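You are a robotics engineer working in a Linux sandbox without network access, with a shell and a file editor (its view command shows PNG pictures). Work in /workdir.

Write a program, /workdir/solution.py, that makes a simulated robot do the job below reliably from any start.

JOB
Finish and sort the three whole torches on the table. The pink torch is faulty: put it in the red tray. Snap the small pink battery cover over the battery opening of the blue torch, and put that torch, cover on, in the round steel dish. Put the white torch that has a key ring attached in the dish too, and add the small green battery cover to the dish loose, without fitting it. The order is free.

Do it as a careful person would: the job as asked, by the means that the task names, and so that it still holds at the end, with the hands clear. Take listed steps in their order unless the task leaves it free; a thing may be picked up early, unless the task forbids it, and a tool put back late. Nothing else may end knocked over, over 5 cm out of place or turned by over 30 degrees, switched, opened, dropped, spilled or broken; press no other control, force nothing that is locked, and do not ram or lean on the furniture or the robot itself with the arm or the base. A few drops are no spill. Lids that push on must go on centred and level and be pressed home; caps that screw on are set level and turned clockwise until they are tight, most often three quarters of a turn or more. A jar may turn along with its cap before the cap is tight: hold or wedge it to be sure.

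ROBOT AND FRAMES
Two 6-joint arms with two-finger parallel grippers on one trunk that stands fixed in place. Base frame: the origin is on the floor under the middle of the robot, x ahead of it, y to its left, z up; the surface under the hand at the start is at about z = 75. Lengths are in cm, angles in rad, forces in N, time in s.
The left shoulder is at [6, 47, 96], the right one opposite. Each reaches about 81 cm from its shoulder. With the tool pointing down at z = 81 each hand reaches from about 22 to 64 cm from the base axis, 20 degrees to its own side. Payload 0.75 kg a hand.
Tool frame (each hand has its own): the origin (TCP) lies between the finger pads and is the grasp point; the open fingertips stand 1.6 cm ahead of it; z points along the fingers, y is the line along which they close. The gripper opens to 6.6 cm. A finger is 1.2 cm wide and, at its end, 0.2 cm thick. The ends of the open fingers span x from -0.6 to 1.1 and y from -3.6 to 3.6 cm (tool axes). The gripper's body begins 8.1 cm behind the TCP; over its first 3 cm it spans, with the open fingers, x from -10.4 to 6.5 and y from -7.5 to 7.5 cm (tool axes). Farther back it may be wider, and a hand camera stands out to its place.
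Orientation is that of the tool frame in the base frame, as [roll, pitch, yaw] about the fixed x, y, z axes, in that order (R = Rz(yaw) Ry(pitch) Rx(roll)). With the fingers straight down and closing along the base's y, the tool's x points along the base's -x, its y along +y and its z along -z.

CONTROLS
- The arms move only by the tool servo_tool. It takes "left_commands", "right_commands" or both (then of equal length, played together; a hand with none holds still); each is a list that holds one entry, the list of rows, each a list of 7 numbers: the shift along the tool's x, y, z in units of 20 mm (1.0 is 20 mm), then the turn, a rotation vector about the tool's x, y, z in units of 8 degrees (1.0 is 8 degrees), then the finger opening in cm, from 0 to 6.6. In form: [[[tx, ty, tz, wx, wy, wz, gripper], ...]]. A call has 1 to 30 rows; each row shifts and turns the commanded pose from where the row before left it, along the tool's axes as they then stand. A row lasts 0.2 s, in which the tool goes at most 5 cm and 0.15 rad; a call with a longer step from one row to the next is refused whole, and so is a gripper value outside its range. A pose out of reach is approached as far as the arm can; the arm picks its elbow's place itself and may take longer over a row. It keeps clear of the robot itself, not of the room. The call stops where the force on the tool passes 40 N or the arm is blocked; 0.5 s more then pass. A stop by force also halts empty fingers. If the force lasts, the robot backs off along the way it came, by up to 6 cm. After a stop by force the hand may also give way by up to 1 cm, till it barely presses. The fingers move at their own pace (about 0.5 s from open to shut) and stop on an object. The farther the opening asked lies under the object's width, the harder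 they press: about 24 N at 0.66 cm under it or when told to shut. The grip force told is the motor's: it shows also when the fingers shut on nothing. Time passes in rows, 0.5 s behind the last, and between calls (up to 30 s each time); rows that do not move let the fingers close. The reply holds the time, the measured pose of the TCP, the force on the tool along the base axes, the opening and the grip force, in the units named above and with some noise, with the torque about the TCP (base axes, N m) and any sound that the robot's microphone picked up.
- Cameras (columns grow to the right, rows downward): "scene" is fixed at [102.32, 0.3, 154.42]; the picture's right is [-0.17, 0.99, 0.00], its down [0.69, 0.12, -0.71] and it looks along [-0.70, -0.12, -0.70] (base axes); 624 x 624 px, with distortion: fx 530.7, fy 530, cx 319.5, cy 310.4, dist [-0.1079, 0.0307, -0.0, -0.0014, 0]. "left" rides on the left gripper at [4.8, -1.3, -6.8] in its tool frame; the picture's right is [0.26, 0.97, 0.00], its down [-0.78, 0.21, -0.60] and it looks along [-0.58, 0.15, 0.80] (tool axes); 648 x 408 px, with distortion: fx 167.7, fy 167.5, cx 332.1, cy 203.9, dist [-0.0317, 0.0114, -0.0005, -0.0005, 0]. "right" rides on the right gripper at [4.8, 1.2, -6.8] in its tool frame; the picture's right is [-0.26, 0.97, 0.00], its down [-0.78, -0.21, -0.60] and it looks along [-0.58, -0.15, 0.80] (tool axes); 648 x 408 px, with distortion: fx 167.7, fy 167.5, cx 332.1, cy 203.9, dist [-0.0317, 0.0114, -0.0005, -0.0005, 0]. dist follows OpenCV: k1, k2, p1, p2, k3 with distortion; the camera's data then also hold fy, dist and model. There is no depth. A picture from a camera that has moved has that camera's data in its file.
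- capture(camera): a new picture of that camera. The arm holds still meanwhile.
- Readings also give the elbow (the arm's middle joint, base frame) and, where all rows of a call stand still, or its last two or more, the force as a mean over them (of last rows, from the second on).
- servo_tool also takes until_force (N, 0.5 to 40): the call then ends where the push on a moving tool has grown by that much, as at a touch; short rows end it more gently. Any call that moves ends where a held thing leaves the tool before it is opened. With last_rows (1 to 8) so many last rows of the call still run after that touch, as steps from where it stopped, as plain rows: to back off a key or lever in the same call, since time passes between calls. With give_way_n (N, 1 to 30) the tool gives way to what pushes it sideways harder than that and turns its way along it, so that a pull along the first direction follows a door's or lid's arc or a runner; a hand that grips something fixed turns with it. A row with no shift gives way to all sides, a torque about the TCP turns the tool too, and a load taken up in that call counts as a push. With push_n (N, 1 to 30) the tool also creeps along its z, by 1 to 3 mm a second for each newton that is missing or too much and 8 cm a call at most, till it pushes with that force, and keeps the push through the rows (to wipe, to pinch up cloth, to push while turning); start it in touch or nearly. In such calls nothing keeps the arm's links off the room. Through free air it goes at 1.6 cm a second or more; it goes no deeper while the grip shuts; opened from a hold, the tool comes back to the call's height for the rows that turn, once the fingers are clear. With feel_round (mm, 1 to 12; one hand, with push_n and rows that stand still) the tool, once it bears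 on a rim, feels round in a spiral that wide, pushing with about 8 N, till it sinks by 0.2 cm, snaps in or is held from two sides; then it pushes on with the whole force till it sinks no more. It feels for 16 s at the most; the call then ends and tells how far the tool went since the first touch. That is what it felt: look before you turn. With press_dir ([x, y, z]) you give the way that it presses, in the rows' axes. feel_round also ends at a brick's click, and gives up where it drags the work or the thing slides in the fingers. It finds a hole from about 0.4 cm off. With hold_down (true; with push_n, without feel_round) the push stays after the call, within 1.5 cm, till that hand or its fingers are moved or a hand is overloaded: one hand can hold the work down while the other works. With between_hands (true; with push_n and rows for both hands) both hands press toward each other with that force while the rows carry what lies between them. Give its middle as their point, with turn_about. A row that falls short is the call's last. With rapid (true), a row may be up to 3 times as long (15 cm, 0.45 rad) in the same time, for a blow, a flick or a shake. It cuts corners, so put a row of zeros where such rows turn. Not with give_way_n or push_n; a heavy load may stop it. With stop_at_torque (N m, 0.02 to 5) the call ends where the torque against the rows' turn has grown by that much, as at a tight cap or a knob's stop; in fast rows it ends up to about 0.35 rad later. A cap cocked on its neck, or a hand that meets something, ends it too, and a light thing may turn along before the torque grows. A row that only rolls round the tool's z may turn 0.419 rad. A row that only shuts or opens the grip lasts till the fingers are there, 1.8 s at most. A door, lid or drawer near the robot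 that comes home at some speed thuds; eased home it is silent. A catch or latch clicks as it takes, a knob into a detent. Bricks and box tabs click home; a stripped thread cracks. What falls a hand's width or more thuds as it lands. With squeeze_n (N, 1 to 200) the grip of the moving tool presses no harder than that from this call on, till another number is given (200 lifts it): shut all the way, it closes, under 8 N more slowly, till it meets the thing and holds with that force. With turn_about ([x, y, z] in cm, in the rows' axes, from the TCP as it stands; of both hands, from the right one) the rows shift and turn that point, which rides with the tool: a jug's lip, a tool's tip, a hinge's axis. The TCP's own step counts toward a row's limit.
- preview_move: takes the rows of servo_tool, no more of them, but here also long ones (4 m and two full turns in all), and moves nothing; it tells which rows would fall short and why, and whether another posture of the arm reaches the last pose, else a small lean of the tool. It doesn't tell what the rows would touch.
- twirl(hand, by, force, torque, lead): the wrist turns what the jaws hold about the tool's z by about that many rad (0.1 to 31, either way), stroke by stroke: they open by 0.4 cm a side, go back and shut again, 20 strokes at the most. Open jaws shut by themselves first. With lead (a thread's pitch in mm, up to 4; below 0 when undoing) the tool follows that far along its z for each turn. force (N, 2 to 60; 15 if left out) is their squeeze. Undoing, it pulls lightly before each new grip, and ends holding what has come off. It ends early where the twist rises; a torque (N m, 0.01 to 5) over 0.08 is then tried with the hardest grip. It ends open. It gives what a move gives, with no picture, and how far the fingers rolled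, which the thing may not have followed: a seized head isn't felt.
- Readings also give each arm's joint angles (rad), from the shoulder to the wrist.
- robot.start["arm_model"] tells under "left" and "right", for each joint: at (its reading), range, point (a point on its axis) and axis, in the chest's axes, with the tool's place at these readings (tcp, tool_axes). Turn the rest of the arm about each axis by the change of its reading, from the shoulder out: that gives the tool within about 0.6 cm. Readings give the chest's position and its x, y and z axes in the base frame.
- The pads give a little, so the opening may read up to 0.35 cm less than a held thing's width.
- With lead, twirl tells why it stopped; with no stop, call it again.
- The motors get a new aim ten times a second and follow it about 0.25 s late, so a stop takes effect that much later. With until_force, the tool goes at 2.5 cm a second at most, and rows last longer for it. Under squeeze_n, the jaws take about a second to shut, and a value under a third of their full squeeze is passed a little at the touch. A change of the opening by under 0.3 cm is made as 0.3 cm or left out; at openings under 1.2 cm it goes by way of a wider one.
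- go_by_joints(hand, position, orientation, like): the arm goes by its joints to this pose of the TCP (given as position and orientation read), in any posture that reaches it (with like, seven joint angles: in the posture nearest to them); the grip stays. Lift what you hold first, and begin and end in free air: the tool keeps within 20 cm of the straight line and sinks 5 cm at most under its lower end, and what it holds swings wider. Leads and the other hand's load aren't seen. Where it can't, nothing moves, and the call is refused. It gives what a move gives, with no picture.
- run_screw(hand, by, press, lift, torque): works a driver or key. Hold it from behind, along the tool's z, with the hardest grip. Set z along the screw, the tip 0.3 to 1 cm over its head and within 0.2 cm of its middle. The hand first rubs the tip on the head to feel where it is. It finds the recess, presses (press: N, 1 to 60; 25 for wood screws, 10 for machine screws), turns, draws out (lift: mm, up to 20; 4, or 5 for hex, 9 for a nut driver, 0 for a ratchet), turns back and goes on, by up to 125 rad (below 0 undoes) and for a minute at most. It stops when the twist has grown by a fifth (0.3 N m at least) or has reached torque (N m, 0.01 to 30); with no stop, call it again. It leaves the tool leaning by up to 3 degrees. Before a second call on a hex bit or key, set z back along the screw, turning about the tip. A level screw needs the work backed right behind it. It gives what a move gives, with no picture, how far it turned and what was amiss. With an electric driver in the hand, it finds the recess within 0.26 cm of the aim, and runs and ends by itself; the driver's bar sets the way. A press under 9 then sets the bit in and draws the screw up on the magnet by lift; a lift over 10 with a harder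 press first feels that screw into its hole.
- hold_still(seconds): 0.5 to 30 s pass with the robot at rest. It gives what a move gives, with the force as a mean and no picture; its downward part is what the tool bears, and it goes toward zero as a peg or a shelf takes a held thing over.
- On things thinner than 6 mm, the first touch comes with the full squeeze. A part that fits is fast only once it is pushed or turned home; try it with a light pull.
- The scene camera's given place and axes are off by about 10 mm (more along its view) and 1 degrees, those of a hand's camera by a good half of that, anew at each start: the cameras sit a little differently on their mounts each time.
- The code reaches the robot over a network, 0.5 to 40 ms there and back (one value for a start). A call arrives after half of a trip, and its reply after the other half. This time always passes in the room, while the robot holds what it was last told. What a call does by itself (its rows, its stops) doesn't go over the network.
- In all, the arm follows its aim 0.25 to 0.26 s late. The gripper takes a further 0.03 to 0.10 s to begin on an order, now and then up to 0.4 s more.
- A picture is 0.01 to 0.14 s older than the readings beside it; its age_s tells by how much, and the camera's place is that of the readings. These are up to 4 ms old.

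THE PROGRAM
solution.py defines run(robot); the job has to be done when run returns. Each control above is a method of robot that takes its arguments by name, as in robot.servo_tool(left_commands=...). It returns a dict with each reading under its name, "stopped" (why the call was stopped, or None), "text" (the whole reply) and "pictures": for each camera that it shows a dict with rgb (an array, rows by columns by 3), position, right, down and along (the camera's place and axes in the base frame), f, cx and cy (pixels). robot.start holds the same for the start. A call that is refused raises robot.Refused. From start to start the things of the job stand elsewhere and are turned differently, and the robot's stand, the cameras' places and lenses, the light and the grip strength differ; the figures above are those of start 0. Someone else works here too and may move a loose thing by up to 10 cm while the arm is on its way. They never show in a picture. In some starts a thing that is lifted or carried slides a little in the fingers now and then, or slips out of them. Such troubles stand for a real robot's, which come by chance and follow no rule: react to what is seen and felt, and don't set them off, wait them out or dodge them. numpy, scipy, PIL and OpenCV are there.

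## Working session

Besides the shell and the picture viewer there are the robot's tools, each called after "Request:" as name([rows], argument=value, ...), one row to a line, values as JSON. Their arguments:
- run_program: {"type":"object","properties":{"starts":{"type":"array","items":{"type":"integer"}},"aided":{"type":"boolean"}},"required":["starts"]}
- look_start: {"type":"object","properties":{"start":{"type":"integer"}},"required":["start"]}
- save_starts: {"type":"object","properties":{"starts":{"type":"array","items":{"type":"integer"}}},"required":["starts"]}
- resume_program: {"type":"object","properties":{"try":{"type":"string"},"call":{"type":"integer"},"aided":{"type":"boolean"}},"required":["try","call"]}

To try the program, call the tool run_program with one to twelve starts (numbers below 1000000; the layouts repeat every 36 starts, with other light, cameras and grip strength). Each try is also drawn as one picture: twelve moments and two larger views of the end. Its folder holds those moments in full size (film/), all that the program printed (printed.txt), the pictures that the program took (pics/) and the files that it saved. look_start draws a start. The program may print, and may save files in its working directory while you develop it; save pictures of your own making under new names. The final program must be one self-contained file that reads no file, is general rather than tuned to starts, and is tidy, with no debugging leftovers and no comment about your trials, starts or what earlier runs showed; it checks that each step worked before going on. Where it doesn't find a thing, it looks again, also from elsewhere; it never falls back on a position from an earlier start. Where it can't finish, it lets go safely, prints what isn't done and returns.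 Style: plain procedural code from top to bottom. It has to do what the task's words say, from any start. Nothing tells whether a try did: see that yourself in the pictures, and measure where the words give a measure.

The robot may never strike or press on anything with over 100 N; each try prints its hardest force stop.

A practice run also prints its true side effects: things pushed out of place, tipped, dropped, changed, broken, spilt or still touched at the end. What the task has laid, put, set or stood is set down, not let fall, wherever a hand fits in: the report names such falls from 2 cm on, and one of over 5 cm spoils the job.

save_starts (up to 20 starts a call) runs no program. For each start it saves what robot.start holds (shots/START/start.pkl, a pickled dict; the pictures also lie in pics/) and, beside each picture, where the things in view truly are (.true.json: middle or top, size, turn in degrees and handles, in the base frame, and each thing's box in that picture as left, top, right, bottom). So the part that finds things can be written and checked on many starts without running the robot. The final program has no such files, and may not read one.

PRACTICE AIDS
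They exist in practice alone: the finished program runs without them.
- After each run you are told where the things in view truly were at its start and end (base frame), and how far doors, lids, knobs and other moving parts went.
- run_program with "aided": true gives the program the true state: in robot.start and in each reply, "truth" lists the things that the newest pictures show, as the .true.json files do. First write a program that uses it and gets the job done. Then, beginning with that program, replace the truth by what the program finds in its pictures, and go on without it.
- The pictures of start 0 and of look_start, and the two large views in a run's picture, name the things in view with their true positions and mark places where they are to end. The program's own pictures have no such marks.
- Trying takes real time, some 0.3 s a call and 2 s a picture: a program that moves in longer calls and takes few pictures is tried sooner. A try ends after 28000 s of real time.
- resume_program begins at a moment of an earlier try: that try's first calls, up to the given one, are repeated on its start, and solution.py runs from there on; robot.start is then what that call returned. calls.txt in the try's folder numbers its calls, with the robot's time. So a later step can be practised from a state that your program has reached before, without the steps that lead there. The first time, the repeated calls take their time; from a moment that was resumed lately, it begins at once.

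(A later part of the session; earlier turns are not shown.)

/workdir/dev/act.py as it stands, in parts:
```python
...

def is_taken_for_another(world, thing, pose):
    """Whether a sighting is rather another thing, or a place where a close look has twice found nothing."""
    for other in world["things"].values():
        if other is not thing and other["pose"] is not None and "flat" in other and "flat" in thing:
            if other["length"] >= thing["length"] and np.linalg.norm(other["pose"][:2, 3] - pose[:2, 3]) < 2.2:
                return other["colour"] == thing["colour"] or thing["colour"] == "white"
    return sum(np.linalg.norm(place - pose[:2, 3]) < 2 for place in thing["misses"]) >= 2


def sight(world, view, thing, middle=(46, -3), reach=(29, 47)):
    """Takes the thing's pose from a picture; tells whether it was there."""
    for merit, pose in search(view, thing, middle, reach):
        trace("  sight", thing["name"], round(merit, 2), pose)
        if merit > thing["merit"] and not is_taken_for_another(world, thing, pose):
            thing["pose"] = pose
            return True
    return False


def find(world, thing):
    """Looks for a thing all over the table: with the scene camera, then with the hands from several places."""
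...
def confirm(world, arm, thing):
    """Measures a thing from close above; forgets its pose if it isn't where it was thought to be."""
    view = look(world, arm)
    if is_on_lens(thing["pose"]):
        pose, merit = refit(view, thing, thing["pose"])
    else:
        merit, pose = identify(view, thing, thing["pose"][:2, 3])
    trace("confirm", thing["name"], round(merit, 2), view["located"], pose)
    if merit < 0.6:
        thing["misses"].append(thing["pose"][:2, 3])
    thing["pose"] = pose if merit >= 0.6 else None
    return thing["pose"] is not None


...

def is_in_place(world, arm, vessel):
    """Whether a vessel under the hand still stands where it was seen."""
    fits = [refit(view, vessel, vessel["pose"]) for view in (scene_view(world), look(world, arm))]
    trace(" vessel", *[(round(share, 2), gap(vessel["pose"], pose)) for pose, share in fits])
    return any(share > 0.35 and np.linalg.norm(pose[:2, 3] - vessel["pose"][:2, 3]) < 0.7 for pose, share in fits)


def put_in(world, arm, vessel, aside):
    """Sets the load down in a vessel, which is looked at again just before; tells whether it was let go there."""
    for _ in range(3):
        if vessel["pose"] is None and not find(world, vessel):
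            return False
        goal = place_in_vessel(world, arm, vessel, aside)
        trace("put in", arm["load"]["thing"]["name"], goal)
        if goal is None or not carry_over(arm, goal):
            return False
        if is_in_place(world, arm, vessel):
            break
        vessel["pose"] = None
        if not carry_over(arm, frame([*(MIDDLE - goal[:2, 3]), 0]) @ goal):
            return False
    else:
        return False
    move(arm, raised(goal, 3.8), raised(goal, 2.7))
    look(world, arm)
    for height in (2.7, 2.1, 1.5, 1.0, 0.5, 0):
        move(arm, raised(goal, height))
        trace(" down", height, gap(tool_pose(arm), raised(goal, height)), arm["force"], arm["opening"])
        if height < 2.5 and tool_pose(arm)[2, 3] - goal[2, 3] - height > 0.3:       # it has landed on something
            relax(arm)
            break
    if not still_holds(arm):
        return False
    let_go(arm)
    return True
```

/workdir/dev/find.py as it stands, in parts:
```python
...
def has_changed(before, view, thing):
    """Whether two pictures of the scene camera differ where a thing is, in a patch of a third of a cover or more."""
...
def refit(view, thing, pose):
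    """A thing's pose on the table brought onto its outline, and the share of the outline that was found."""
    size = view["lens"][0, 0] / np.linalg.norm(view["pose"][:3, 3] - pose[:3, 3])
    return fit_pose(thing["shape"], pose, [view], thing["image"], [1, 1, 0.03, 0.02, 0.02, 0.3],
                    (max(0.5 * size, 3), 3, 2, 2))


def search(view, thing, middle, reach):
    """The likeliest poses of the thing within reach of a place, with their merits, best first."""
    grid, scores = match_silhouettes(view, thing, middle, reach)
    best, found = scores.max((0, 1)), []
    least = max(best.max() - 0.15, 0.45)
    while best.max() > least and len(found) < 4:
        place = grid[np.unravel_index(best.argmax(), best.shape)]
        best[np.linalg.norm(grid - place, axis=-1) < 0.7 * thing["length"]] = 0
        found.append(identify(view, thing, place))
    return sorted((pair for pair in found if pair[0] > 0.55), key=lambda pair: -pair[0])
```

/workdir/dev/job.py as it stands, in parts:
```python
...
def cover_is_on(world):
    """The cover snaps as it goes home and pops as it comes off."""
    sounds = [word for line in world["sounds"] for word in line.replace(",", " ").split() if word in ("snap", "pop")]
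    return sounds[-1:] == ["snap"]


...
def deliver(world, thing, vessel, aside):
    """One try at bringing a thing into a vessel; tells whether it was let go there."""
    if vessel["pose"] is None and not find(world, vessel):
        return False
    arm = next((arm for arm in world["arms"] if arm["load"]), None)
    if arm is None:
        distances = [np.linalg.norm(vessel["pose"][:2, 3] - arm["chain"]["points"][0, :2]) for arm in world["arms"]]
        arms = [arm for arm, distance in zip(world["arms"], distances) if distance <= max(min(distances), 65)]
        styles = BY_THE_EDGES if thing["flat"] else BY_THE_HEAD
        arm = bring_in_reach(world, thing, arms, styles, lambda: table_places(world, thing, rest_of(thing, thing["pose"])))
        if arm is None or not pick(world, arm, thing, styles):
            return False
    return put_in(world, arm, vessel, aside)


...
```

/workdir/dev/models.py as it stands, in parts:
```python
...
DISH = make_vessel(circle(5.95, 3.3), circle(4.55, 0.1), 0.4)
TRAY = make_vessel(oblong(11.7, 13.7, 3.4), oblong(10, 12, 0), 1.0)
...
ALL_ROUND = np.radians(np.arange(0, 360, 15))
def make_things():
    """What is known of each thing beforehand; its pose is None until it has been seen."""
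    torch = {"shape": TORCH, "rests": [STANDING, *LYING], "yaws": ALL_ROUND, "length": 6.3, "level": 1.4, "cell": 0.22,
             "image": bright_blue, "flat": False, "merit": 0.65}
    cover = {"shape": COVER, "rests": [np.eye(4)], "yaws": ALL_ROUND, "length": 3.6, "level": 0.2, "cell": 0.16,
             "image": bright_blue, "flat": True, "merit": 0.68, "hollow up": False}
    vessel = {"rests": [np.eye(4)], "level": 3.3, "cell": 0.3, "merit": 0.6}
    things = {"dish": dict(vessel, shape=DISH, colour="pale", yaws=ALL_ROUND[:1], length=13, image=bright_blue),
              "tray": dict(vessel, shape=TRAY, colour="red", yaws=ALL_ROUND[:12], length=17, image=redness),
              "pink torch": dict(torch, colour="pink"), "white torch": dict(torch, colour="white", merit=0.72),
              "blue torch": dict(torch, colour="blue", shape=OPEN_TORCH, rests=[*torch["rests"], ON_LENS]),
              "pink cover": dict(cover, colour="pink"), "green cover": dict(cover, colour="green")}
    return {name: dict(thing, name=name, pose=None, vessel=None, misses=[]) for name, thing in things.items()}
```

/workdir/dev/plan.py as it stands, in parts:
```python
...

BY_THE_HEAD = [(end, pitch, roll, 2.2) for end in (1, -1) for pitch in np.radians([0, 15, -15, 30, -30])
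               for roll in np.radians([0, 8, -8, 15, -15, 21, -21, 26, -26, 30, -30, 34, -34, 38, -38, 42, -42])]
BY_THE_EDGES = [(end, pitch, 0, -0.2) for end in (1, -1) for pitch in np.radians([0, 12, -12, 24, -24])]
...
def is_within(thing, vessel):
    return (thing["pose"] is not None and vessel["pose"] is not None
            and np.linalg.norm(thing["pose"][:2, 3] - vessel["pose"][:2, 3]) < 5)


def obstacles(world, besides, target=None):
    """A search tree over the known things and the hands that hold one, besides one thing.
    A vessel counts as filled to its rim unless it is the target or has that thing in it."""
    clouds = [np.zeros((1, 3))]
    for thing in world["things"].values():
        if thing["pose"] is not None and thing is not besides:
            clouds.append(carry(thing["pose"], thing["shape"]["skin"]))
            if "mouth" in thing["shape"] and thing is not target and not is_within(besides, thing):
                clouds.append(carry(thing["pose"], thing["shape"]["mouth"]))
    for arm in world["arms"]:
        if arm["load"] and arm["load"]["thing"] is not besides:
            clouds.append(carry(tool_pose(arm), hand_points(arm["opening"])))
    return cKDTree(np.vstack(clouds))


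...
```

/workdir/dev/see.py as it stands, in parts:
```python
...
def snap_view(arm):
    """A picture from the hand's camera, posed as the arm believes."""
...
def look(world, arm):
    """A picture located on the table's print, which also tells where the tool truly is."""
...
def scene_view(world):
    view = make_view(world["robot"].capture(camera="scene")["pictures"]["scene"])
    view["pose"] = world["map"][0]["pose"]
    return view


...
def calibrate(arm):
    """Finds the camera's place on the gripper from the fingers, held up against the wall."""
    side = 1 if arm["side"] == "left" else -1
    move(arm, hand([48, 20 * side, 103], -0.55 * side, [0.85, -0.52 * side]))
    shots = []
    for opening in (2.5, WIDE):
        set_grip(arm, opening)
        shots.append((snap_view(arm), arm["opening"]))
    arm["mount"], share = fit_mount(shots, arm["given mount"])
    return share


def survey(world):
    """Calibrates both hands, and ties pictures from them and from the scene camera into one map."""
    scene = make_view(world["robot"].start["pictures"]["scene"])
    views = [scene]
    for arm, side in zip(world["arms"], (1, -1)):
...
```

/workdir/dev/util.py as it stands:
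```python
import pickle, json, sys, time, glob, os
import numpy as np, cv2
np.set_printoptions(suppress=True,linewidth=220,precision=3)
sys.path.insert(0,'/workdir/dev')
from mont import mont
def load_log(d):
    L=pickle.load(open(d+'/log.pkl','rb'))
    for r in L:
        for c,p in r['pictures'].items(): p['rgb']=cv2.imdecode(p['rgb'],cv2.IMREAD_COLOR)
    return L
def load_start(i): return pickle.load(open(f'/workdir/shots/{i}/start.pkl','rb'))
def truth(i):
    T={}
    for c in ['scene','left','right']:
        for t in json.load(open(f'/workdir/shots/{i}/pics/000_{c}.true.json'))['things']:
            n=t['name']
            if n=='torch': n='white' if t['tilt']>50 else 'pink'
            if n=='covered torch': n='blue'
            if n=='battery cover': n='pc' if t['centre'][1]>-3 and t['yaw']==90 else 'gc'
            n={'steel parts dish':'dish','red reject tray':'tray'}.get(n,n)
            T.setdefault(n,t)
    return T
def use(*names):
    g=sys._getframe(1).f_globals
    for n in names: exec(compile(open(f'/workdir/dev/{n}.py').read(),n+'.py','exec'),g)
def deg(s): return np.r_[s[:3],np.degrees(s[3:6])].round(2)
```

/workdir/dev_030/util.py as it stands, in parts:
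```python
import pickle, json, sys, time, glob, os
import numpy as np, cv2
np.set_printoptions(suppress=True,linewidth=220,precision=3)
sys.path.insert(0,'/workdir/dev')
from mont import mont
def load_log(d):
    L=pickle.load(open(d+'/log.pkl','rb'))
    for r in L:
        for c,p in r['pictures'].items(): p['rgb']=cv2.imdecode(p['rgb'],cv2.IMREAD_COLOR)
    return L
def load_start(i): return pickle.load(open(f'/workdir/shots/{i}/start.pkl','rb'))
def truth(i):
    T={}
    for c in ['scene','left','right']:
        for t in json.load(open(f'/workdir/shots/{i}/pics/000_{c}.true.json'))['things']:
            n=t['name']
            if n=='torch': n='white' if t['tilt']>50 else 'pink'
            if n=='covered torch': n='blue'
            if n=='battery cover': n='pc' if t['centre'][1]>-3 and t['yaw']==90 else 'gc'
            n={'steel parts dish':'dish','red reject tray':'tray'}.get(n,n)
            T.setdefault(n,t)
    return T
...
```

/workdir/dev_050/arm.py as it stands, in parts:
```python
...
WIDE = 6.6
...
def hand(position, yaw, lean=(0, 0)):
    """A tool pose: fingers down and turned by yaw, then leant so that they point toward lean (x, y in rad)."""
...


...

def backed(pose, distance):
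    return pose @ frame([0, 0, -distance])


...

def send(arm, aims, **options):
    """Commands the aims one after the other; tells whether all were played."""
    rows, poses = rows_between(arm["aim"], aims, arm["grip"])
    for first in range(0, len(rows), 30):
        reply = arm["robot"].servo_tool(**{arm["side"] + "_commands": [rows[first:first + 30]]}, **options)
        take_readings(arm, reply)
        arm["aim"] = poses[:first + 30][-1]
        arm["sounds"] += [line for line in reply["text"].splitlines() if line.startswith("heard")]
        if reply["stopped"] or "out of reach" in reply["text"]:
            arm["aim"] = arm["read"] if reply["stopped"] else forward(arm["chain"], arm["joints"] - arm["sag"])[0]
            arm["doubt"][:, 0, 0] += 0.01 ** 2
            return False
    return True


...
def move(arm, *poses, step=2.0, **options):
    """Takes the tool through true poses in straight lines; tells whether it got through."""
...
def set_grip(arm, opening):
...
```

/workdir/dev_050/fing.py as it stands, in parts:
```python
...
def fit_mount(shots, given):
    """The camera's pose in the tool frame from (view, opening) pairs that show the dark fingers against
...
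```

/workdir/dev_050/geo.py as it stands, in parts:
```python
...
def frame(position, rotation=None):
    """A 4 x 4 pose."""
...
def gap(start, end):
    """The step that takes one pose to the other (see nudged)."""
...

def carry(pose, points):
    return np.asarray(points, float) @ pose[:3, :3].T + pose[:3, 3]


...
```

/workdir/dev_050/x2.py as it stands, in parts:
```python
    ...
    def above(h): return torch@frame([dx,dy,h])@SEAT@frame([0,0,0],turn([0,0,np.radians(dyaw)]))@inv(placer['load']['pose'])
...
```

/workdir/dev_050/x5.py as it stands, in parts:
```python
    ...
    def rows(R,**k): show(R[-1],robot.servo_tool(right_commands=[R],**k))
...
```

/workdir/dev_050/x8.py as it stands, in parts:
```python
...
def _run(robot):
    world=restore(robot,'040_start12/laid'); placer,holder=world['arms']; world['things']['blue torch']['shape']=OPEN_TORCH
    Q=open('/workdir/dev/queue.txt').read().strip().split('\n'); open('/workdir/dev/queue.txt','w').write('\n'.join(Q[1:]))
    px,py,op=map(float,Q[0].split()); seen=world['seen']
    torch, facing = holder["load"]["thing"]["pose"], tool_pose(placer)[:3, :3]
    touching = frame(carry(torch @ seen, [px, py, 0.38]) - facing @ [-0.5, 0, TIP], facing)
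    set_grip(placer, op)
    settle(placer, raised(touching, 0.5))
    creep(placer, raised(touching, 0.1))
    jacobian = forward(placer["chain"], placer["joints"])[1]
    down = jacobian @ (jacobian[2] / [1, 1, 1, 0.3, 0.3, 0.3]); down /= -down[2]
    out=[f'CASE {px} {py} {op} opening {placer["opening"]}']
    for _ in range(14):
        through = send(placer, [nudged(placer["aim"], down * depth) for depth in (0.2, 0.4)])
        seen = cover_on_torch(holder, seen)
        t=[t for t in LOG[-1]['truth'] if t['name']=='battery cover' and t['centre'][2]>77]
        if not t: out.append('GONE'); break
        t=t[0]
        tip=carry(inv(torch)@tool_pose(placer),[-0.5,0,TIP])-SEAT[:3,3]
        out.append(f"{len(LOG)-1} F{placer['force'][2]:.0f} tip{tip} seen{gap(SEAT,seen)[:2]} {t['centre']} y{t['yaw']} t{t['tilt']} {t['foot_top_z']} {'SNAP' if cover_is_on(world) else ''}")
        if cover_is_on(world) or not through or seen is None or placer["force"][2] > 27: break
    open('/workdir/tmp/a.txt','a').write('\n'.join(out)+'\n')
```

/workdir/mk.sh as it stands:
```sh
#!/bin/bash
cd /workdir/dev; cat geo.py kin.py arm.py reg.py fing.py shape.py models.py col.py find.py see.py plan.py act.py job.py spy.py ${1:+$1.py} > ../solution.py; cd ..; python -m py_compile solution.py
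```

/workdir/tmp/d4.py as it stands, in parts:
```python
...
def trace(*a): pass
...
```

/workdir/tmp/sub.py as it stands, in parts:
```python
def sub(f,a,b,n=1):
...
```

```bash
cd /workdir/dev; cat reg.py fing.py shape.py; cat ../tmp/sub.py ../tmp/t.sh
```

```text
# ---------------------------------------------------------------- locating cameras by the table's print

def print_of(view):
    """The warm print of the table against its cool ground; glare and grey things cancel out."""
    if "print" not in view:
        rgb = view["rgb"].astype(np.float32)
        view["print"] = cv2.GaussianBlur(np.clip(rgb[..., 0] - rgb[..., 2], -30, 110), (0, 0), 0.6)
    return view["print"]


def top_view(view, grid):
    """The print seen from straight above, and the size (cm) of a pixel there: infinite where unseen."""
    pixels = project(view, grid)
    cell = grid[1, 0, 0] - grid[0, 0, 0]
    du, dv = np.gradient(pixels[..., 0], cell), np.gradient(pixels[..., 1], cell)
    area = np.abs(du[0] * dv[1] - du[1] * dv[0])
    spread = np.sqrt(du[0] ** 2 + du[1] ** 2 + dv[0] ** 2 + dv[1] ** 2)
    coarse = spread / np.maximum(area, 1e-6)
    seen = inside(view, pixels)
    if "hidden" in view:
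        seen &= sample(view["hidden"], pixels) == 0
    image = sample(print_of(view), pixels)
    image = image - cv2.GaussianBlur(image, (0, 0), 1.5 / cell)
    return image, np.where(seen, coarse, np.inf)


def match_views(view, other, search):
    """Pixel pairs that show the same bit of table in both views, looked for within `search` cm."""
    height = min(view["pose"][2, 3], other["pose"][2, 3]) - TABLE
    cell = float(np.clip(height / 130, 0.08, 0.2))
    lower = view if view["pose"][2, 3] < other["pose"][2, 3] else other
    middle = lower["pose"][:2, 3] + 0.4 * height * lower["pose"][:2, 2]
    count = int(2 * min(2.0 * height, 45) / cell)
    grid = level_grid(middle - count * cell / 2, (count, count), cell, TABLE)
    image, coarse = top_view(view, grid)
    other_image, other_coarse = top_view(other, grid)
    half, reach = 16, int(search / cell) + 2
    window = np.ones((2 * half + 1, 2 * half + 1), np.uint8)
    usable = cv2.erode((np.maximum(coarse, other_coarse) < 0.6).astype(np.uint8), window)
    here, there = [], []
    for i in range(half + reach, count - half - reach, 18):
        for j in range(half + reach, count - half - reach, 18):
            patch = image[i - half:i + half + 1, j - half:j + half + 1]
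            if not usable[i, j] or patch.std() < 5:
                continue
            wide = half + reach
            score = cv2.matchTemplate(other_image[i - wide:i + wide + 1, j - wide:j + wide + 1], patch,
                                      cv2.TM_CCOEFF_NORMED)
            a, b = np.unravel_index(score.argmax(), score.shape)
            if score[a, b] < 0.65 or not (0 < a < 2 * reach and 0 < b < 2 * reach):
                continue
            peak = score[a - 1:a + 2, b - 1:b + 2].astype(float)
            mixed = (peak[0, 0] + peak[2, 2] - peak[0, 2] - peak[2, 0]) / 4
            bend = -np.array([[peak[0, 1] + peak[2, 1] - 2 * peak[1, 1], mixed],
                              [mixed, peak[1, 0] + peak[1, 2] - 2 * peak[1, 1]]])
            weak, strong = np.linalg.eigvalsh(bend)
            if weak < 0.1 * strong or weak <= 0:
                continue
            fine = np.linalg.solve(bend, [(peak[2, 1] - peak[0, 1]) / 2, (peak[1, 2] - peak[1, 0]) / 2])
            here.append(grid[i, j])
            there.append(grid[i, j] + cell * np.array([a - reach + fine[0], b - reach + fine[1], 0]))
    if not here:
        return np.zeros((0, 2)), np.zeros((0, 2))
    return project(view, np.array(here)), project(other, np.array(there))


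def transfer_errors(view, pose, other_pose, pixels, other_rays):
    """How far (px) table points seen by another camera land from their matches in the view."""
    return project(view, on_level(other_pose, other_rays, TABLE), pose) - pixels


def robust(errors, scale):
    """Errors rescaled so that their squares add up to a Cauchy loss."""
    size2 = (errors ** 2).sum(-1, keepdims=True) / scale ** 2 + 1e-9
    return (errors / scale * np.sqrt(np.log1p(size2) / size2)).ravel()


def locate(view, others, search):
    """Refines the view's pose against views already located; returns how many matches agree with it."""
    agreeing = 0
    for reach, scale in ((search, 3.0), (min(search, 1.0), 1.0), (0.3, 0.5)):
        pixels, points = [], []
        for other in others:
            here, there = match_views(view, other, reach)
            if len(here):
                pixels.append(here)
                points.append(on_level(other["pose"], rays(other, there), TABLE))
        if sum(map(len, pixels)) < 10:
            return 0
        pixels, points = np.vstack(pixels), np.vstack(points)
        start, first = view["pose"], np.zeros(6)
        if reach > 1.0:
            found, spin, shift, _ = cv2.solvePnPRansac(points, pixels, view["lens"], view["dist"],
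                                                       iterationsCount=1000, reprojectionError=3.0,
                                                       flags=cv2.SOLVEPNP_SQPNP)
            if found:
                first = gap(start, inv(frame(shift.ravel(), turn(spin.ravel()))))
            if np.linalg.norm(first[:3]) > 6 or np.linalg.norm(first[3:]) > 0.25:
                first = np.zeros(6)

        def misfit(step):
            errors = project(view, points, nudged(start, step)) - pixels
            return np.r_[robust(errors, scale), step[:3] / 2, step[3:] / 0.1]

        view["pose"] = nudged(start, least_squares(misfit, first, x_scale=[1, 1, 1, .05, .05, .05], method="lm").x)
        agreeing = int((np.linalg.norm(project(view, points) - pixels, axis=1) < 1.0).sum())
    return agreeing


def adjust(views, slack):
    """Refines all poses together, so that the table comes out level; slack holds each view's
    likely distance from its given pose (cm and rad)."""
    pairs = []
    for i, view in enumerate(views):
        for j in range(i):
            here, there = match_views(view, views[j], 0.4)
            if len(here) >= 10:
                pairs.append((i, j, here, there, rays(view, here), rays(views[j], there)))
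    for _ in range(8):
        normal, slope = np.zeros((6 * len(views),) * 2), np.zeros(6 * len(views))
        for i, view in enumerate(views):
            weight = np.repeat(slack[i], 3) ** -2.0
            normal[6 * i:6 * i + 6, 6 * i:6 * i + 6] += np.diag(weight)
            slope[6 * i:6 * i + 6] += weight * gap(view["given"], view["pose"])
        for i, j, here, there, rays_here, rays_there in pairs:
            def errors(step):
                one, two = nudged(views[i]["pose"], step[:6]), nudged(views[j]["pose"], step[6:])
                forth = transfer_errors(views[i], one, two, here, rays_there)
                back = transfer_errors(views[j], two, one, there, rays_here)
                return forth, back

            forth, back = errors(np.zeros(12))
            coarser = ((forth ** 2).sum(1) < (back ** 2).sum(1))[:, None]
            now = np.where(coarser, forth, back)
            weight = np.repeat(1 / (0.3 ** 2 + (now ** 2).sum(1)), 2) / 4
            jacobian = np.array([(np.where(coarser, *errors(step)) - now).ravel() / 1e-5
                                 for step in np.eye(12) * 1e-5]).T
            index = np.r_[6 * i:6 * i + 6, 6 * j:6 * j + 6]
            normal[np.ix_(index, index)] += jacobian.T @ (weight[:, None] * jacobian)
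            slope[index] += jacobian.T @ (weight * now.ravel())
        for view, step in zip(views, np.linalg.solve(normal, -slope).reshape(-1, 6)):
            view["pose"] = nudged(view["pose"], step)
    return pairs


# ---------------------------------------------------------------- where a hand camera sits on its gripper

# Outline of the finger on the tool's +y side with the jaws shut, as its camera sees it: up the outer
# edge to the tip, across the tip's end, and down the far edge of the pad (tool frame, cm).
FINGER_OUTLINE = np.array([[0.947, 1.365, -1.0], [0.507, 0.043, 1.6], [-0.507, 0.017, 1.6], [-2.12, 0.445, -3.0]])
TIP = 1.6               # the fingertips stand this far ahead of the tool's origin


def finger_edges(opening):
    """Points along both fingers' outlines, a second point a little further along each, and the finger's side."""
    points, onward, sides = [], [], []
    for side in (-1, 1):
        corners = (FINGER_OUTLINE + [0, opening / 2, 0]) * [1, side, 1]
        for first, second, count in zip(corners, corners[1:], (16, 6, 16)):
            for part in np.linspace(0.22, 0.85, count):
                points.append(first + part * (second - first))
                onward.append(first + (part + 0.01) * (second - first))
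                sides.append(side)
    return np.array(points), np.array(onward), np.array(sides)


def edge_normals(view, pose, edges):
    """Pixels of the finger edges, and the directions in the picture that lead off the fingers."""
    pixels = project(view, edges[0], pose)
    along = project(view, edges[1], pose) - pixels
    along /= np.linalg.norm(along, axis=1, keepdims=True)
    return pixels, np.c_[-along[:, 1], along[:, 0]] * edges[2][:, None]


def steepest_rise(image, pixels, normals, reach):
    """For each pixel, how far along its normal the image rises most steeply, and by how much per pixel."""
    offsets = np.arange(-reach - 2, reach + 2.01, 0.25)
    profiles = sample(image, pixels[:, None] + normals[:, None] * offsets[:, None])
    slopes = gaussian_filter1d(profiles, 3, axis=1, order=1, mode="nearest")[:, 7:-7] * 4
    best, rows = slopes[:, 1:-1].argmax(1) + 1, np.arange(len(pixels))
    before, peak, after = (slopes[rows, best + shift] for shift in (-1, 0, 1))
    fine = np.clip((after - before) / np.maximum(2 * (2 * peak - before - after), 1e-6), -1, 1)
    return offsets[7:-7][best] + 0.25 * fine, peak


def fit_mount(shots, given):
    """The camera's pose in the tool frame from (view, opening) pairs that show the dark fingers against
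    something lighter, and the share of their edges that it explains."""
    images = [view["rgb"].astype(np.float32).mean(2) for view, _ in shots]
    edges = [finger_edges(opening) for _, opening in shots]
    span = np.arange(-2.55, 2.56, 0.17)
    shifts = np.stack(np.meshgrid(span, span[6:-6], span), -1).reshape(-1, 3)
    contrast = np.zeros(len(shifts))
    for (view, _), image, edge in zip(shots, images, edges):
        normals = edge_normals(view, given, edge)[1][::2]
        pixels = project(view, edge[0][::2] - shifts[:, None], given)
        soft = cv2.GaussianBlur(np.clip(image, 40, 160), (0, 0), 2.5)
        contrast += (sample(soft, pixels + 3 * normals) - sample(soft, pixels - 3 * normals)).sum(1)
    mount = nudged(given, np.r_[shifts[contrast.argmax()], 0, 0, 0])
    for reach in (6, 3, 2):
        found = []
        for (view, _), image, edge in zip(shots, images, edges):
            pixels, normals = edge_normals(view, mount, edge)
            offsets, strength = steepest_rise(image, pixels, normals, reach)
            found.append((view, edge[0], pixels + normals * offsets[:, None], normals, strength > 4))

        def misses(step):
            return np.concatenate([(((project(view, points, nudged(given, step)) - seen) * normals).sum(1)
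                                    + step[6])[clear] for view, points, seen, normals, clear in found])

        step = least_squares(lambda step: np.r_[robust(misses(step)[:, None], 0.4), step[3:6] / 0.004, step[6] / 0.2],
                             np.r_[gap(given, mount), 0], x_scale=[1, 1, 1, .05, .05, .05, 5]).x
        mount = nudged(given, step)
    return mount, (np.abs(misses(step)) < 0.8).sum() / sum(len(edge[0]) for edge in edges)


# ---------------------------------------------------------------- shapes and their outlines in a picture

def make_shape(sections, squareness, window=()):
    """A body given by its cross-sections (x, half width, bottom, top), and the corners of a dark window in it."""
    sections = np.array(sections, float)
    arc = np.r_[0, np.cumsum(np.linalg.norm(np.diff(sections, axis=0), axis=1))]
    x, half, bottom, top = PchipInterpolator(arc, sections)(np.linspace(0, arc[-1], 48)).T[:, :, None]
    around = np.arange(-1, 34) * np.pi / 16
    cos, sin = (np.sign(c) * np.abs(c) ** (2 / squareness) for c in (np.cos(around), np.sin(around)))
    points = np.stack([x + 0 * cos, half * cos, (top + bottom) / 2 + (top - bottom) / 2 * sin], -1)
    normals = np.cross(np.gradient(points, axis=1), np.gradient(points, axis=0))
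    points, normals = points[:, 1:-1], normals[:, 1:-1]
    normals /= np.linalg.norm(normals, axis=-1, keepdims=True) + 1e-12
    ends = np.ones_like(normals[:1]) * [1, 0, 0]
    return {"points": np.vstack([points[:1], points, points[-1:]]), "normals": np.vstack([-ends, normals, ends]),
            "window": along_edges([*window, *window[:1]], 0.07), "skin": points[np.r_[0:47:3, 47], ::2].reshape(-1, 3),
            "parts": [(1.0, points[np.r_[first:min(first + 6, 47):2, min(first + 6, 47)], ::2].reshape(-1, 3))
                      for first in range(0, 47, 6)]}


def make_vessel(rim, floor, wall_shade):
    """An open vessel given by the corners of its rim and of its floor, anticlockwise from above."""
    rings = np.linspace(floor, rim, 8)
    count = int(np.linalg.norm(rings[-1, 1] - rings[-1, 0]) / 0.4) + 1
    skin = np.linspace(rings, np.roll(rings, 1, axis=1), count, endpoint=False)
    return {"points": np.zeros((0, 0, 3)), "normals": np.zeros((0, 0, 3)), "window": along_edges([*rim, rim[0]], 0.4),
            "skin": skin.reshape(-1, 3), "mouth": np.vstack([skin[:, -1].reshape(-1, 3) * [part, part, 1]
                                                             for part in np.arange(0.1, 1, 0.15)]),
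            "parts": [(wall_shade, rings[-1]), (1.0, rings[0])]}


def along_edges(corners, spacing):
    """Points along a chain of straight edges, clear of the corners, each with the edge's direction."""
    found = [np.zeros((0, 6))]
    for first, second in zip(np.array(corners), np.array(corners)[1:]):
        length = np.linalg.norm(second - first)
        parts = np.linspace(0.2, 0.8, int(0.6 * length / spacing) + 2)[:, None]
        found.append(np.c_[first + parts * (second - first), np.ones_like(parts) * (second - first) / length])
    return np.vstack(found)


def outline(shape, pose, view):
    """The edges of a shape, in its own frame, as the camera sees them: points and directions."""
    eye = carry(inv(pose), view["pose"][:3, 3])
    facing = ((shape["points"] - eye) * shape["normals"]).sum(-1)
    both, found = np.concatenate([shape["points"], shape["normals"]], -1), []
    for here, there in ((np.s_[:-1], np.s_[1:]), (np.s_[:, :-1], np.s_[:, 1:])):
        turning = facing[here] * facing[there] < 0
        part = (facing[here] / (facing[here] - facing[there] + 1e-12))[turning][:, None]
        found.append(both[here][turning] * (1 - part) + both[there][turning] * part)
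    found = np.vstack(found)
    along = np.cross(found[:, 3:], found[:, :3] - eye)
    along /= np.linalg.norm(along, axis=1, keepdims=True) + 1e-9
    toward = eye - shape["window"][:, :3]
    in_view = toward[:, 2] > 0.35 * np.linalg.norm(toward, axis=1)
    return np.vstack([np.c_[found[:, :3], along], shape["window"][in_view]])


def edge_pixels(view, pose, edges):
    """Pixels of edge points, and the directions in the picture that lead off the thing."""
    pixels = project(view, carry(pose, edges[:, :3]))
    along = project(view, carry(pose, edges[:, :3] + 0.02 * edges[:, 3:])) - pixels
    along /= np.linalg.norm(along, axis=1, keepdims=True) + 1e-9
    return pixels, np.c_[-along[:, 1], along[:, 0]]


def fit_pose(shape, pose, views, image_of, slack, reaches=(6, 3, 2, 2)):
    """Moves a shape, within its slack, onto the edges at which image_of(view) falls off.
    Returns the pose and the share of the outline that was found."""
    start, step, slack = pose, np.zeros(6), np.array(slack, float)
    images = [-image_of(view) for view in views]
    for reach in reaches:
        found, count = [], 0
        for view, image in zip(views, images):
            edges = outline(shape, pose, view)
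            pixels, normals = edge_pixels(view, pose, edges)
            offsets, strength = steepest_rise(image, pixels, normals, reach)
            clear = (strength > 10) & inside(view, pixels, 3)
            found.append((view, edges[clear, :3], (pixels + normals * offsets[:, None])[clear], normals[clear]))
            count += len(edges)

        def misses(step):
            return np.concatenate([((project(view, carry(nudged(start, step), points)) - seen) * normals).sum(1)
                                   for view, points, seen, normals in found])

        step = least_squares(lambda step: np.r_[robust(misses(step)[:, None], 0.2 * reach) / 2, step / slack],
                             step, x_scale=[1, 1, 1, .3, .3, .3], method="lm").x
        pose = nudged(start, step)
    return pose, (np.abs(misses(step)) < 0.8).sum() / max(count, 1)
def sub(f,a,b,n=1):
    s=open('/workdir/dev/'+f).read(); assert s.count(a)>=1,(f,a); open('/workdir/dev/'+f,'w').write(s.replace(a,b) if n==0 else s.replace(a,b,n))
#!/bin/bash
# compact trace: t.sh RUN [from [to]]
awk -v a=${2:-0} -v b=${3:-9999} '$1>=a && $1<=b || $1!~/^[0-9]/' runs/$1/trace.txt | grep -v -E '^[0-9]+ +(T \[|down|near True True|load True 0.[6-9]|changed .* 0.0$| ?at |press|cover 0.[5-9])' | cut -c1-${W:-150}
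```

View /workdir/start0/pics/000_scene.png

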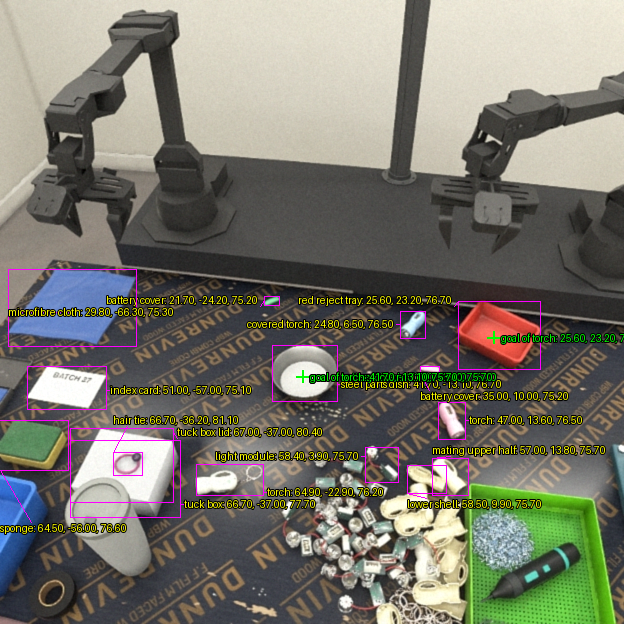

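```bash
cd /workdir; ls runs | tail -12; ls runs/051_start12; W=170 tmp/t.sh 051_start12; cat runs/051_start12/printed.txt; cat tmp/p5.py
```

```text
043_start12
044_start12
045_start12
046_start12
047_start12
048_start12
049_start12
050_start12
051_start1
051_start12
051_start2
051_start3
after115.pkl
after250.pkl
after286.pkl
after306.pkl
after326.pkl
after346.pkl
after366.pkl
after57.pkl
after86.pkl
ahead.pkl
calls.txt
film
film.png
log.pkl
pics
printed.txt
solution.py
trace.txt
views.pkl
27 map 7
28   sight dish 0.94 <[ 47.68 -19.25  75.  ] [-0.  1. -0.]>
28   sight tray 0.89 <[29.09 20.03 75.  ] [ -0.  -0. 102.]>
28   sight pink torch 0.91 <[53.48 11.81 76.5 ] [  0.   7. 140.]>
28   sight white torch 0.9 <[ 69.93 -27.76  76.2 ] [-97.  -0. -67.]>
28   sight blue torch 0.8 <[41.9  -4.14 76.5 ] [ 0.  6. 97.]>
28   sight pink cover 0.94 <[40.01  4.69 75.  ] [-0.  0. 91.]>
28   sight green cover 0.9 <[ 26.82 -19.35  75.  ] [  -0.    1. -172.]>
28 reach pink torch 0.5 0.5
31 confirm pink torch 0.86 True <[53.59 11.74 76.47] [ -0.   6. 139.]>
31 pick left pink torch [-15.     0.   126.05] 1 2.6
40  shut 2.36 2.6 [ 0.04 -0.   -0.02  0.    0.1   0.  ]
40 put in pink torch <[27.53 21.59 78.13] [180.   4. 135.]>
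44  vessel 0.72 [-0.02  0.01  0.    0.2   0.2   0.1 ] 0.6 [ 0.03 -0.02 -0.02 -0.1   0.5   0.  ]
56   changed tray 21.2
56   sight tray 0.83 <[29.11 20.05 75.  ] [  0.  -0. 102.]>
56   sight pink torch 0.92 <[29.81 22.21 76.2 ] [ 97.   1. 149.]>
56   changed tray 21.4
56 SORTED pink torch True True
56 reach green cover 0.3 0.3
58 confirm green cover 0.88 True <[ 26.85 -19.36  74.98] [0. 1. 7.]>
58 pick right green cover [  0.     0.   -11.46] -1 1.27
64  hollow 0.0
69  shut 1.1 1.27 [ 0.03 -0.   -0.1   0.   -0.1   0.  ]
69 put in green cover <[ 47.35 -19.46  77.34] [ 179.    9. -150.]>
72  vessel 0.77 [ 0.02  0.01  0.   -0.    0.2  -0.4 ] 0.56 [-0.07 -0.01 -0.05 -0.2  -1.1   0.7 ]
85   changed dish 5.8
85   sight dish 0.9 <[ 47.68 -19.25  75.  ] [-0.  1. -0.]>
85   changed dish 5.8
85 SORTED green cover True True
85 reach white torch 3.3 3.3
88 confirm white torch 0.87 True <[ 69.98 -27.75  76.18] [-98.  -1. -67.]>
88 pick right white torch [ 15.    26.   126.05] 1 2.67
98  shut 2.43 2.67 [ 0.06 -0.   -0.06  0.    0.1   0.  ]
98 put in white torch <[ 47.69 -16.55  78.83] [-177.  -26.   26.]>
101  vessel 0.73 [ 0.03  0.01  0.   -0.2  -0.1   1.3 ] 0.44 [-0.08 -0.02 -0.02  0.1  -0.4   8.6 ]
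114   changed dish 10.3
114   sight dish 0.89 <[ 47.64 -19.24  75.  ] [-0.  1. -0.]>
114   sight white torch 0.7 <[62.27  8.44 76.2 ] [97.  0. 40.]>
114   sight white torch 0.56 <[64.09 42.34 76.2 ] [-97.   0. -85.]>
114   changed green cover 4.3
114   changed dish 10.5
114 SORTED white torch True True
114 reach pink cover 0.8 0.3
114 reach blue torch 0.8 0.5
117 confirm blue torch 0.87 True <[41.97 -4.15 76.5 ] [ 0.  7. 97.]>
117 pick right blue torch [ 24.     0.   -63.03] 1 2.36
127  shut 2.18 2.36 [ 0.01  0.   -0.03 -0.   -0.1  -0.  ]
127 set down blue torch <[32.   -2.   78.15] [45. 90.  0.]>
134  load False 0.81 [ 0.03 -0.04  0.13  0.2  -1.   -0.5 ]
140 confirm blue torch 0.99 True <[31.87 -1.95 78.15] [154.  90. 108.]>
140 pick right blue torch [ 40.     0.   -63.03] 1 2.36
149  shut 2.16 2.36 [ 0.08 -0.   -0.04  0.    0.1   0.  ]
150  window 0.57368606
166 confirm pink cover 0.9 True <[40.04  4.71 74.98] [-0. -1. 90.]>
166 pick left pink cover [-24.     0.   -11.46] -1 1.27
172  hollow 0.004
177  shut 1.1 1.27 [-0.05  0.   -0.03 -0.    0.    0.  ]
179 STATE ahead
230 !! heard: snap
234 put in blue torch <[ 48.29 -21.45  78.74] [176. -29.  46.]>
237  vessel 0.86 [-0.01  0.01  0.    0.    0.4  -0.1 ] 0.45 [-0.03 -0.04 -0.02 -0.7   0.1   9.1 ]
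249   changed dish 17.2
249   changed white torch 3.6
249   sight white torch 0.7 <[62.27  8.44 76.2 ] [97.  0. 39.]>
249   sight white torch 0.58 <[64.09 42.34 76.2 ] [-97.   0. -85.]>
249   sight pink cover 0.63 <[ 47.05 -21.98  75.  ] [  -0.   -0. -145.]>
249   changed green cover 4.7
249 SORTED blue torch True False
263   sight dish 0.67 <[ 47.57 -19.27  75.01] [ 0. -0. -0.]>
270   sight blue torch 0.58 <[69.48 17.99 78.15] [103.  89.  64.]>
271   sight blue torch 0.59 <[70.72 16.2  76.2 ] [ 97.  -0. -30.]>
285   sight pink cover 0.62 <[ 47.01 -22.07  75.  ] [ 0.  0. 39.]>
285 SORTED blue torch False False
291   sight blue torch 0.57 <[70.62 16.19 76.2 ] [ 97.   0. -33.]>
297   sight blue torch 0.55 <[ 45.32 -22.07  76.5 ] [  0.   7. -48.]>
302   sight blue torch 0.57 <[ 50.37 -20.73  76.2 ] [97. -0. 62.]>
305   sight pink cover 0.63 <[ 47.05 -22.02  75.  ] [  -0.   -0. -145.]>
305 SORTED blue torch False False
310   sight blue torch 0.58 <[70.73 16.34 76.2 ] [ 97.  -0. -27.]>
311   sight blue torch 0.59 <[70.71 16.48 76.5 ] [  0.   7. 134.]>
322   sight blue torch 0.6 <[ 50.47 -20.79  76.2 ] [97. -0. 60.]>
325   sight pink cover 0.62 <[ 47.03 -22.09  75.  ] [ 0.  0. 40.]>
325 SORTED blue torch False False
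330   sight blue torch 0.61 <[71.58 15.87 76.2 ] [ 97.   0. 151.]>
331   sight blue torch 0.59 <[72.12 16.24 76.2 ] [-97.   0. 139.]>
342   sight blue torch 0.6 <[ 49.42 -21.87  76.5 ] [   0.    7. -110.]>
345   sight pink cover 0.6 <[ 47.11 -22.01  75.  ] [  -0.   -0. -143.]>
345 SORTED blue torch False False
350   sight blue torch 0.58 <[71.58 16.13 76.2 ] [ 97.   0. 141.]>
365   sight pink cover 0.62 <[ 47.07 -22.01  75.  ] [  -0.   -0. -145.]>
365 SORTED blue torch False False
365 real time 556
Not done: the blue torch is not in the dish.
import sys; sys.path.insert(0,'dev')
from util import *
use('geo','kin','arm','reg','fing','shape','models','col','find','see','plan','act','job')
N={'pink torch':'pink','blue torch':'blue','white torch':'white','pink cover':'pc','green cover':'gc','dish':'dish','tray':'tray'}
def trace(*a): pass
def P(p): return None if p is None else '(%.0f,%.0f,%.0f)'%(*p[:2,3],np.degrees(heading(p) if not is_on_lens(p) else np.arctan2(p[1,2],p[0,2])))
def grab(w,arm,th,styles):
    c,g=best_grip(arm,th,th['pose'],styles,obstacles(w,th))
    arm['load']=dict(g,thing=th,pose=inv(g['tool'])); arm['read']=th['pose']@g['tool']; arm['opening']=g['width']-.15
    return '%s%.1f[%d,%d,%d]'%(arm['side'][0],c,g['style'][0],*np.degrees(g['style'][1:3]).round())
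def job(i):
    class R: start=load_start(i)
    w={'arms':[make_arm(R,s,[]) for s in('left','right')],'things':make_things()}; T=truth(i); o=str(i); t0=time.time(); L,Rr=w['arms']
    for n in N:
        if N[n] not in T: continue
        t=T[N[n]]; th=w['things'][n]; th['pose']=on_table(*t['centre'][:2],np.radians(t['yaw']))@th['rests'][2 if n=='white torch' else 0]
    for n,v,aside in(('pink torch','tray',0),('green cover','dish',0),('white torch','dish',1.8)):
        th=w['things'][n]; ve=w['things'][v]
        if th['pose'] is None: continue
        d=[np.linalg.norm(ve['pose'][:2,3]-a['chain']['points'][0,:2]) for a in w['arms']]; arms=[a for a,x in zip(w['arms'],d) if x<=max(min(d),65)]
        st=BY_THE_EDGES if th['flat'] else BY_THE_HEAD
        c,arm=easiest_arm(w,th,arms,st)
        if c<100: o+=' '+n[0]+':'+grab(w,arm,th,st)+('' if place_in_vessel(w,arm,ve,aside) is not None else 'NOPLACE'); arm['load']=None
        else: o+=' '+n[0]+':RELAY'
        th['pose']=None
    b=w['things']['blue torch']; o+=' |'
    for k in range(4):
        if is_lying(b['pose']) or easiest_arm(w,b,[Rr],FROM_TAIL)[0]>4:
            c,arm=easiest_arm(w,b,w['arms'],UPENDING); hc,h=easiest_arm(w,b,w['arms'],BY_THE_HEAD)
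            if c>=min(hc+4,100):
                if hc>=100: o+=' STUCK'; break
                o+=' lay '+grab(w,h,b,BY_THE_HEAD); p=place_on_table(w,h,places_to_take(w,b,rest_of(b,b['pose']),Rr,FROM_TAIL[0])); h['load']=None; o+=str(P(p))
                if p is None: break
                s=i%2*2-1; b['pose']=on_table(*p[:2,3],heading(p))@frame([0,-2.4*s,0])@LYING[int(s<0)]
            else:
                o+=' up '+grab(w,arm,b,UPENDING); p=place_on_table(w,arm,places_to_take(w,b,ON_LENS,Rr,FROM_TAIL[0])); arm['load']=None; o+=str(P(p))
                if p is None: break
                b['pose']=p
        else:
            o+=' tail '+grab(w,Rr,b,FROM_TAIL); p=place_on_table(w,Rr,work_places(w)); o+=str(P(p))
            if p is not None: Rr['read']=p@Rr['load']['tool']; o+=' dish' if place_in_vessel(w,Rr,w['things']['dish'],-2) is not None else ' NODISH'
            break
    return o+' %.0fs'%(time.time()-t0)
import multiprocessing as mp
with mp.Pool(os.cpu_count()) as p: print(*p.map(job,range(36)),sep='\n')
```

```bash
cd /workdir; cp -r dev dev_051; cat > tmp/ed.py <<'EOF'
import sys; sys.path.insert(0,'/workdir/tmp')
from sub import sub
sub('find.py','best.max() - 0.15, 0.45)\n    while','best.max() - 0.25, 0.45)\n    while')
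sub('find.py','''def search(view''','''def stands_there(view, vessel):
    """Whether a picture shows enough of a vessel's rim where the vessel is believed to be."""
    pose, share = refit(view, vessel, vessel["pose"])
    trace("  stands", vessel["name"], round(share, 2), gap(vessel["pose"], pose)[:2])
    return share > vessel["rim share"] and distance(pose, vessel["pose"]) < 0.7


def search(view''')
sub('geo.py','''def carry(pose''','''def distance(pose, other):
    """How far apart two poses are, seen from above."""
    return np.linalg.norm(pose[:2, 3] - other[:2, 3])


def carry(pose''')
sub('geo.py','''def backed''','''def backed''') if False else None
sub('arm.py','''def backed(pose, distance):
    return pose @ frame([0, 0, -distance])''','''def backed(pose, length):
    return pose @ frame([0, 0, -length])''')
sub('models.py','''    things = {"dish": dict(vessel, shape=DISH, colour="pale", yaws=ALL_ROUND[:1], length=13, image=bright_blue),
              "tray": dict(vessel, shape=TRAY, colour="red", yaws=ALL_ROUND[:12], length=17, image=redness),
''','''    things = {"dish": {**vessel, "shape": DISH, "colour": "pale", "yaws": ALL_ROUND[:1], "length": 13,
                       "image": bright_blue, "rim share": 0.3},
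              "tray": {**vessel, "shape": TRAY, "colour": "red", "yaws": ALL_ROUND[:12], "length": 17,
                       "image": redness, "rim share": 0.55},
''')
sub('act.py','''def is_taken_for_another(world, thing, pose):
    """Whether a sighting is rather another thing, or a place where a close look has twice found nothing."""
    for other in world["things"].values():
        if other is not thing and other["pose"] is not None and "flat" in other and "flat" in thing:
            if other["length"] >= thing["length"] and np.linalg.norm(other["pose"][:2, 3] - pose[:2, 3]) < 2.2:
                return other["colour"] == thing["colour"] or thing["colour"] == "white"
    return sum(np.linalg.norm(place - pose[:2, 3]) < 2 for place in thing["misses"]) >= 2
''','''def is_taken_for_another(world, thing, pose, merit):
    """Whether a sighting is rather another thing of the job, or a look-alike that has twice been ruled out."""
    for other in world["things"].values():
        if other is not thing and other["pose"] is not None and "flat" in other and "flat" in thing:
            if other["length"] >= thing["length"] and distance(other["pose"], pose) < 2.2:
                return other["colour"] == thing["colour"] or thing["colour"] == "white"
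    return sum(distance(place, pose) < 2 and merit < most + 0.08 for most, place in thing["misses"]) >= 2
''')
sub('act.py','''    for merit, pose in search(view, thing, middle, reach):
        trace("  sight", thing["name"], round(merit, 2), pose)
        if merit > thing["merit"] and not is_taken_for_another(world, thing, pose):
            thing["pose"] = pose
            return True
''','''    found = search(view, thing, middle, reach)
    trace("  sight", thing["name"], *[(round(merit, 2), pose if k == 0 else pose[:2, 3]) for k, (merit, pose) in enumerate(found)])
    for merit, pose in found:
        if merit > thing["merit"] and not is_taken_for_another(world, thing, pose, merit):
            thing["pose"] = pose
            thing["misses"] += 2 * [other for other in found if other[0] < merit - 0.08]
            return True
''')
sub('act.py','thing["misses"].append(thing["pose"][:2, 3])','thing["misses"].append((1, thing["pose"]))')
sub('act.py','''def is_in_place(world, arm, vessel):
    """Whether a vessel under the hand still stands where it was seen."""
    fits = [refit(view, vessel, vessel["pose"]) for view in (scene_view(world), look(world, arm))]
    trace(" vessel", *[(round(share, 2), gap(vessel["pose"], pose)) for pose, share in fits])
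    return any(share > 0.35 and np.linalg.norm(pose[:2, 3] - vessel["pose"][:2, 3]) < 0.7 for pose, share in fits)


''','')
sub('act.py','''    for _ in range(3):
        if vessel["pose"] is None and not find(world, vessel):
            return False
        goal''','''    seen_at = None
    for _ in range(4):
        if vessel["pose"] is None and not find(world, vessel):
            return False
        goal''')
sub('act.py','''        if is_in_place(world, arm, vessel):
            break
        vessel["pose"] = None
''','''        if (stands_there(look(world, arm), vessel) or stands_there(scene_view(world), vessel)
                or seen_at is not None and distance(seen_at, vessel["pose"]) < 0.7):
            break
        seen_at, vessel["pose"] = vessel["pose"], None
''')
sub('job.py','''    for thing in world["things"].values():
        if thing["pose"] is None or has_changed(before, world["view"], thing):
            if not sight(world, world["view"], thing):
                thing["pose"] = thing["pose"] if thing["vessel"] else None
            elif thing["vessel"] and not is_within(thing, thing["vessel"]):
                thing["vessel"] = None
''','''    for thing in world["things"].values():
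        known = thing["pose"] is not None
        if known and not has_changed(before, world["view"], thing) or thing["name"] == "pink cover" and cover_is_on(world):
            continue
        if sight(world, world["view"], thing):
            if thing["vessel"] and not is_within(thing, thing["vessel"]):
                thing["vessel"] = None
        elif not (thing["vessel"] or known and "rim share" in thing and stands_there(world["view"], thing)):
            thing["pose"] = None
''')
sub('job.py','''        distances = [np.linalg.norm(vessel["pose"][:2, 3] - arm["chain"]["points"][0, :2]) for arm in world["arms"]]
        arms = [arm for arm, distance in zip(world["arms"], distances) if distance <= max(min(distances), 65)]''','''        reaches = [np.linalg.norm(vessel["pose"][:2, 3] - arm["chain"]["points"][0, :2]) for arm in world["arms"]]
        arms = [arm for arm, reach in zip(world["arms"], reaches) if reach <= max(min(reaches), 65)]''')
sub('plan.py','''BY_THE_HEAD = [(end, pitch, roll, 2.2) for end in (1, -1) for pitch in np.radians([0, 15, -15, 30, -30])
''','''BY_THE_HEAD = [(end, pitch, roll, 2.3 + 0.1 * end + 0.3 * abs(pitch))       # clear of the torch's button
               for end in (1, -1) for pitch in np.radians([0, 15, -15, 30, -30])
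''')
sub('plan.py','''    return (thing["pose"] is not None and vessel["pose"] is not None
            and np.linalg.norm(thing["pose"][:2, 3] - vessel["pose"][:2, 3]) < 5)''','''    return thing["pose"] is not None and vessel["pose"] is not None and distance(thing["pose"], vessel["pose"]) < 5''')
sub('arm.py','''        reply = arm["robot"].servo_tool(**{arm["side"] + "_commands": [rows[first:first + 30]]}, **options)
''','''        try:
            reply = arm["robot"].servo_tool(**{arm["side"] + "_commands": [rows[first:first + 30]]})
        except arm["robot"].Refused:
            return False
''')
s=open('/workdir/dev/arm.py').read().replace(', **options','')
open('/workdir/dev/arm.py','w').write(s)
sub('see.py','''    side = 1 if arm["side"] == "left" else -1
    move(arm, hand([48, 20 * side, 103], -0.55 * side, [0.85, -0.52 * side]))
    shots = []
    for opening in (2.5, WIDE):
        set_grip(arm, opening)
        shots.append((snap_view(arm), arm["opening"]))
    arm["mount"], share = fit_mount(shots, arm["given mount"])
    return share
''','''    side = 1 if arm["side"] == "left" else -1
    fits = []
    for lean in ([0.85, -0.52 * side], [1.05, -0.3 * side], [0.7, -0.8 * side]):
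        move(arm, hand([48, 20 * side, 103], -0.55 * side, lean))
        shots = []
        for opening in (2.5, WIDE):
            set_grip(arm, opening)
            shots.append((snap_view(arm), arm["opening"]))
        fits.append(fit_mount(shots, arm["given mount"]))
        trace("calibrate", arm["side"], round(fits[-1][1], 2))
        if fits[-1][1] > 0.6:
            break
    arm["mount"] = max(fits, key=lambda fit: fit[1])[0]
''')
EOF
python tmp/ed.py; grep -n "options\b" dev/*.py | grep -v "^dev/plan\|^dev/find\|^dev/e[0-9]\|^dev/x" ; grep -n "step=" dev/act.py dev/job.py dev/see.py; ./mk.sh
```

```text
dev/base.py:10:np.set_printoptions(suppress=True,linewidth=220,precision=3)
dev/hook.py:5:np.set_printoptions(suppress=True,linewidth=220,precision=3)
dev/spy.py:5:np.set_printoptions(suppress=True,linewidth=220,precision=2)
dev/util.py:3:np.set_printoptions(suppress=True,linewidth=220,precision=3)
```

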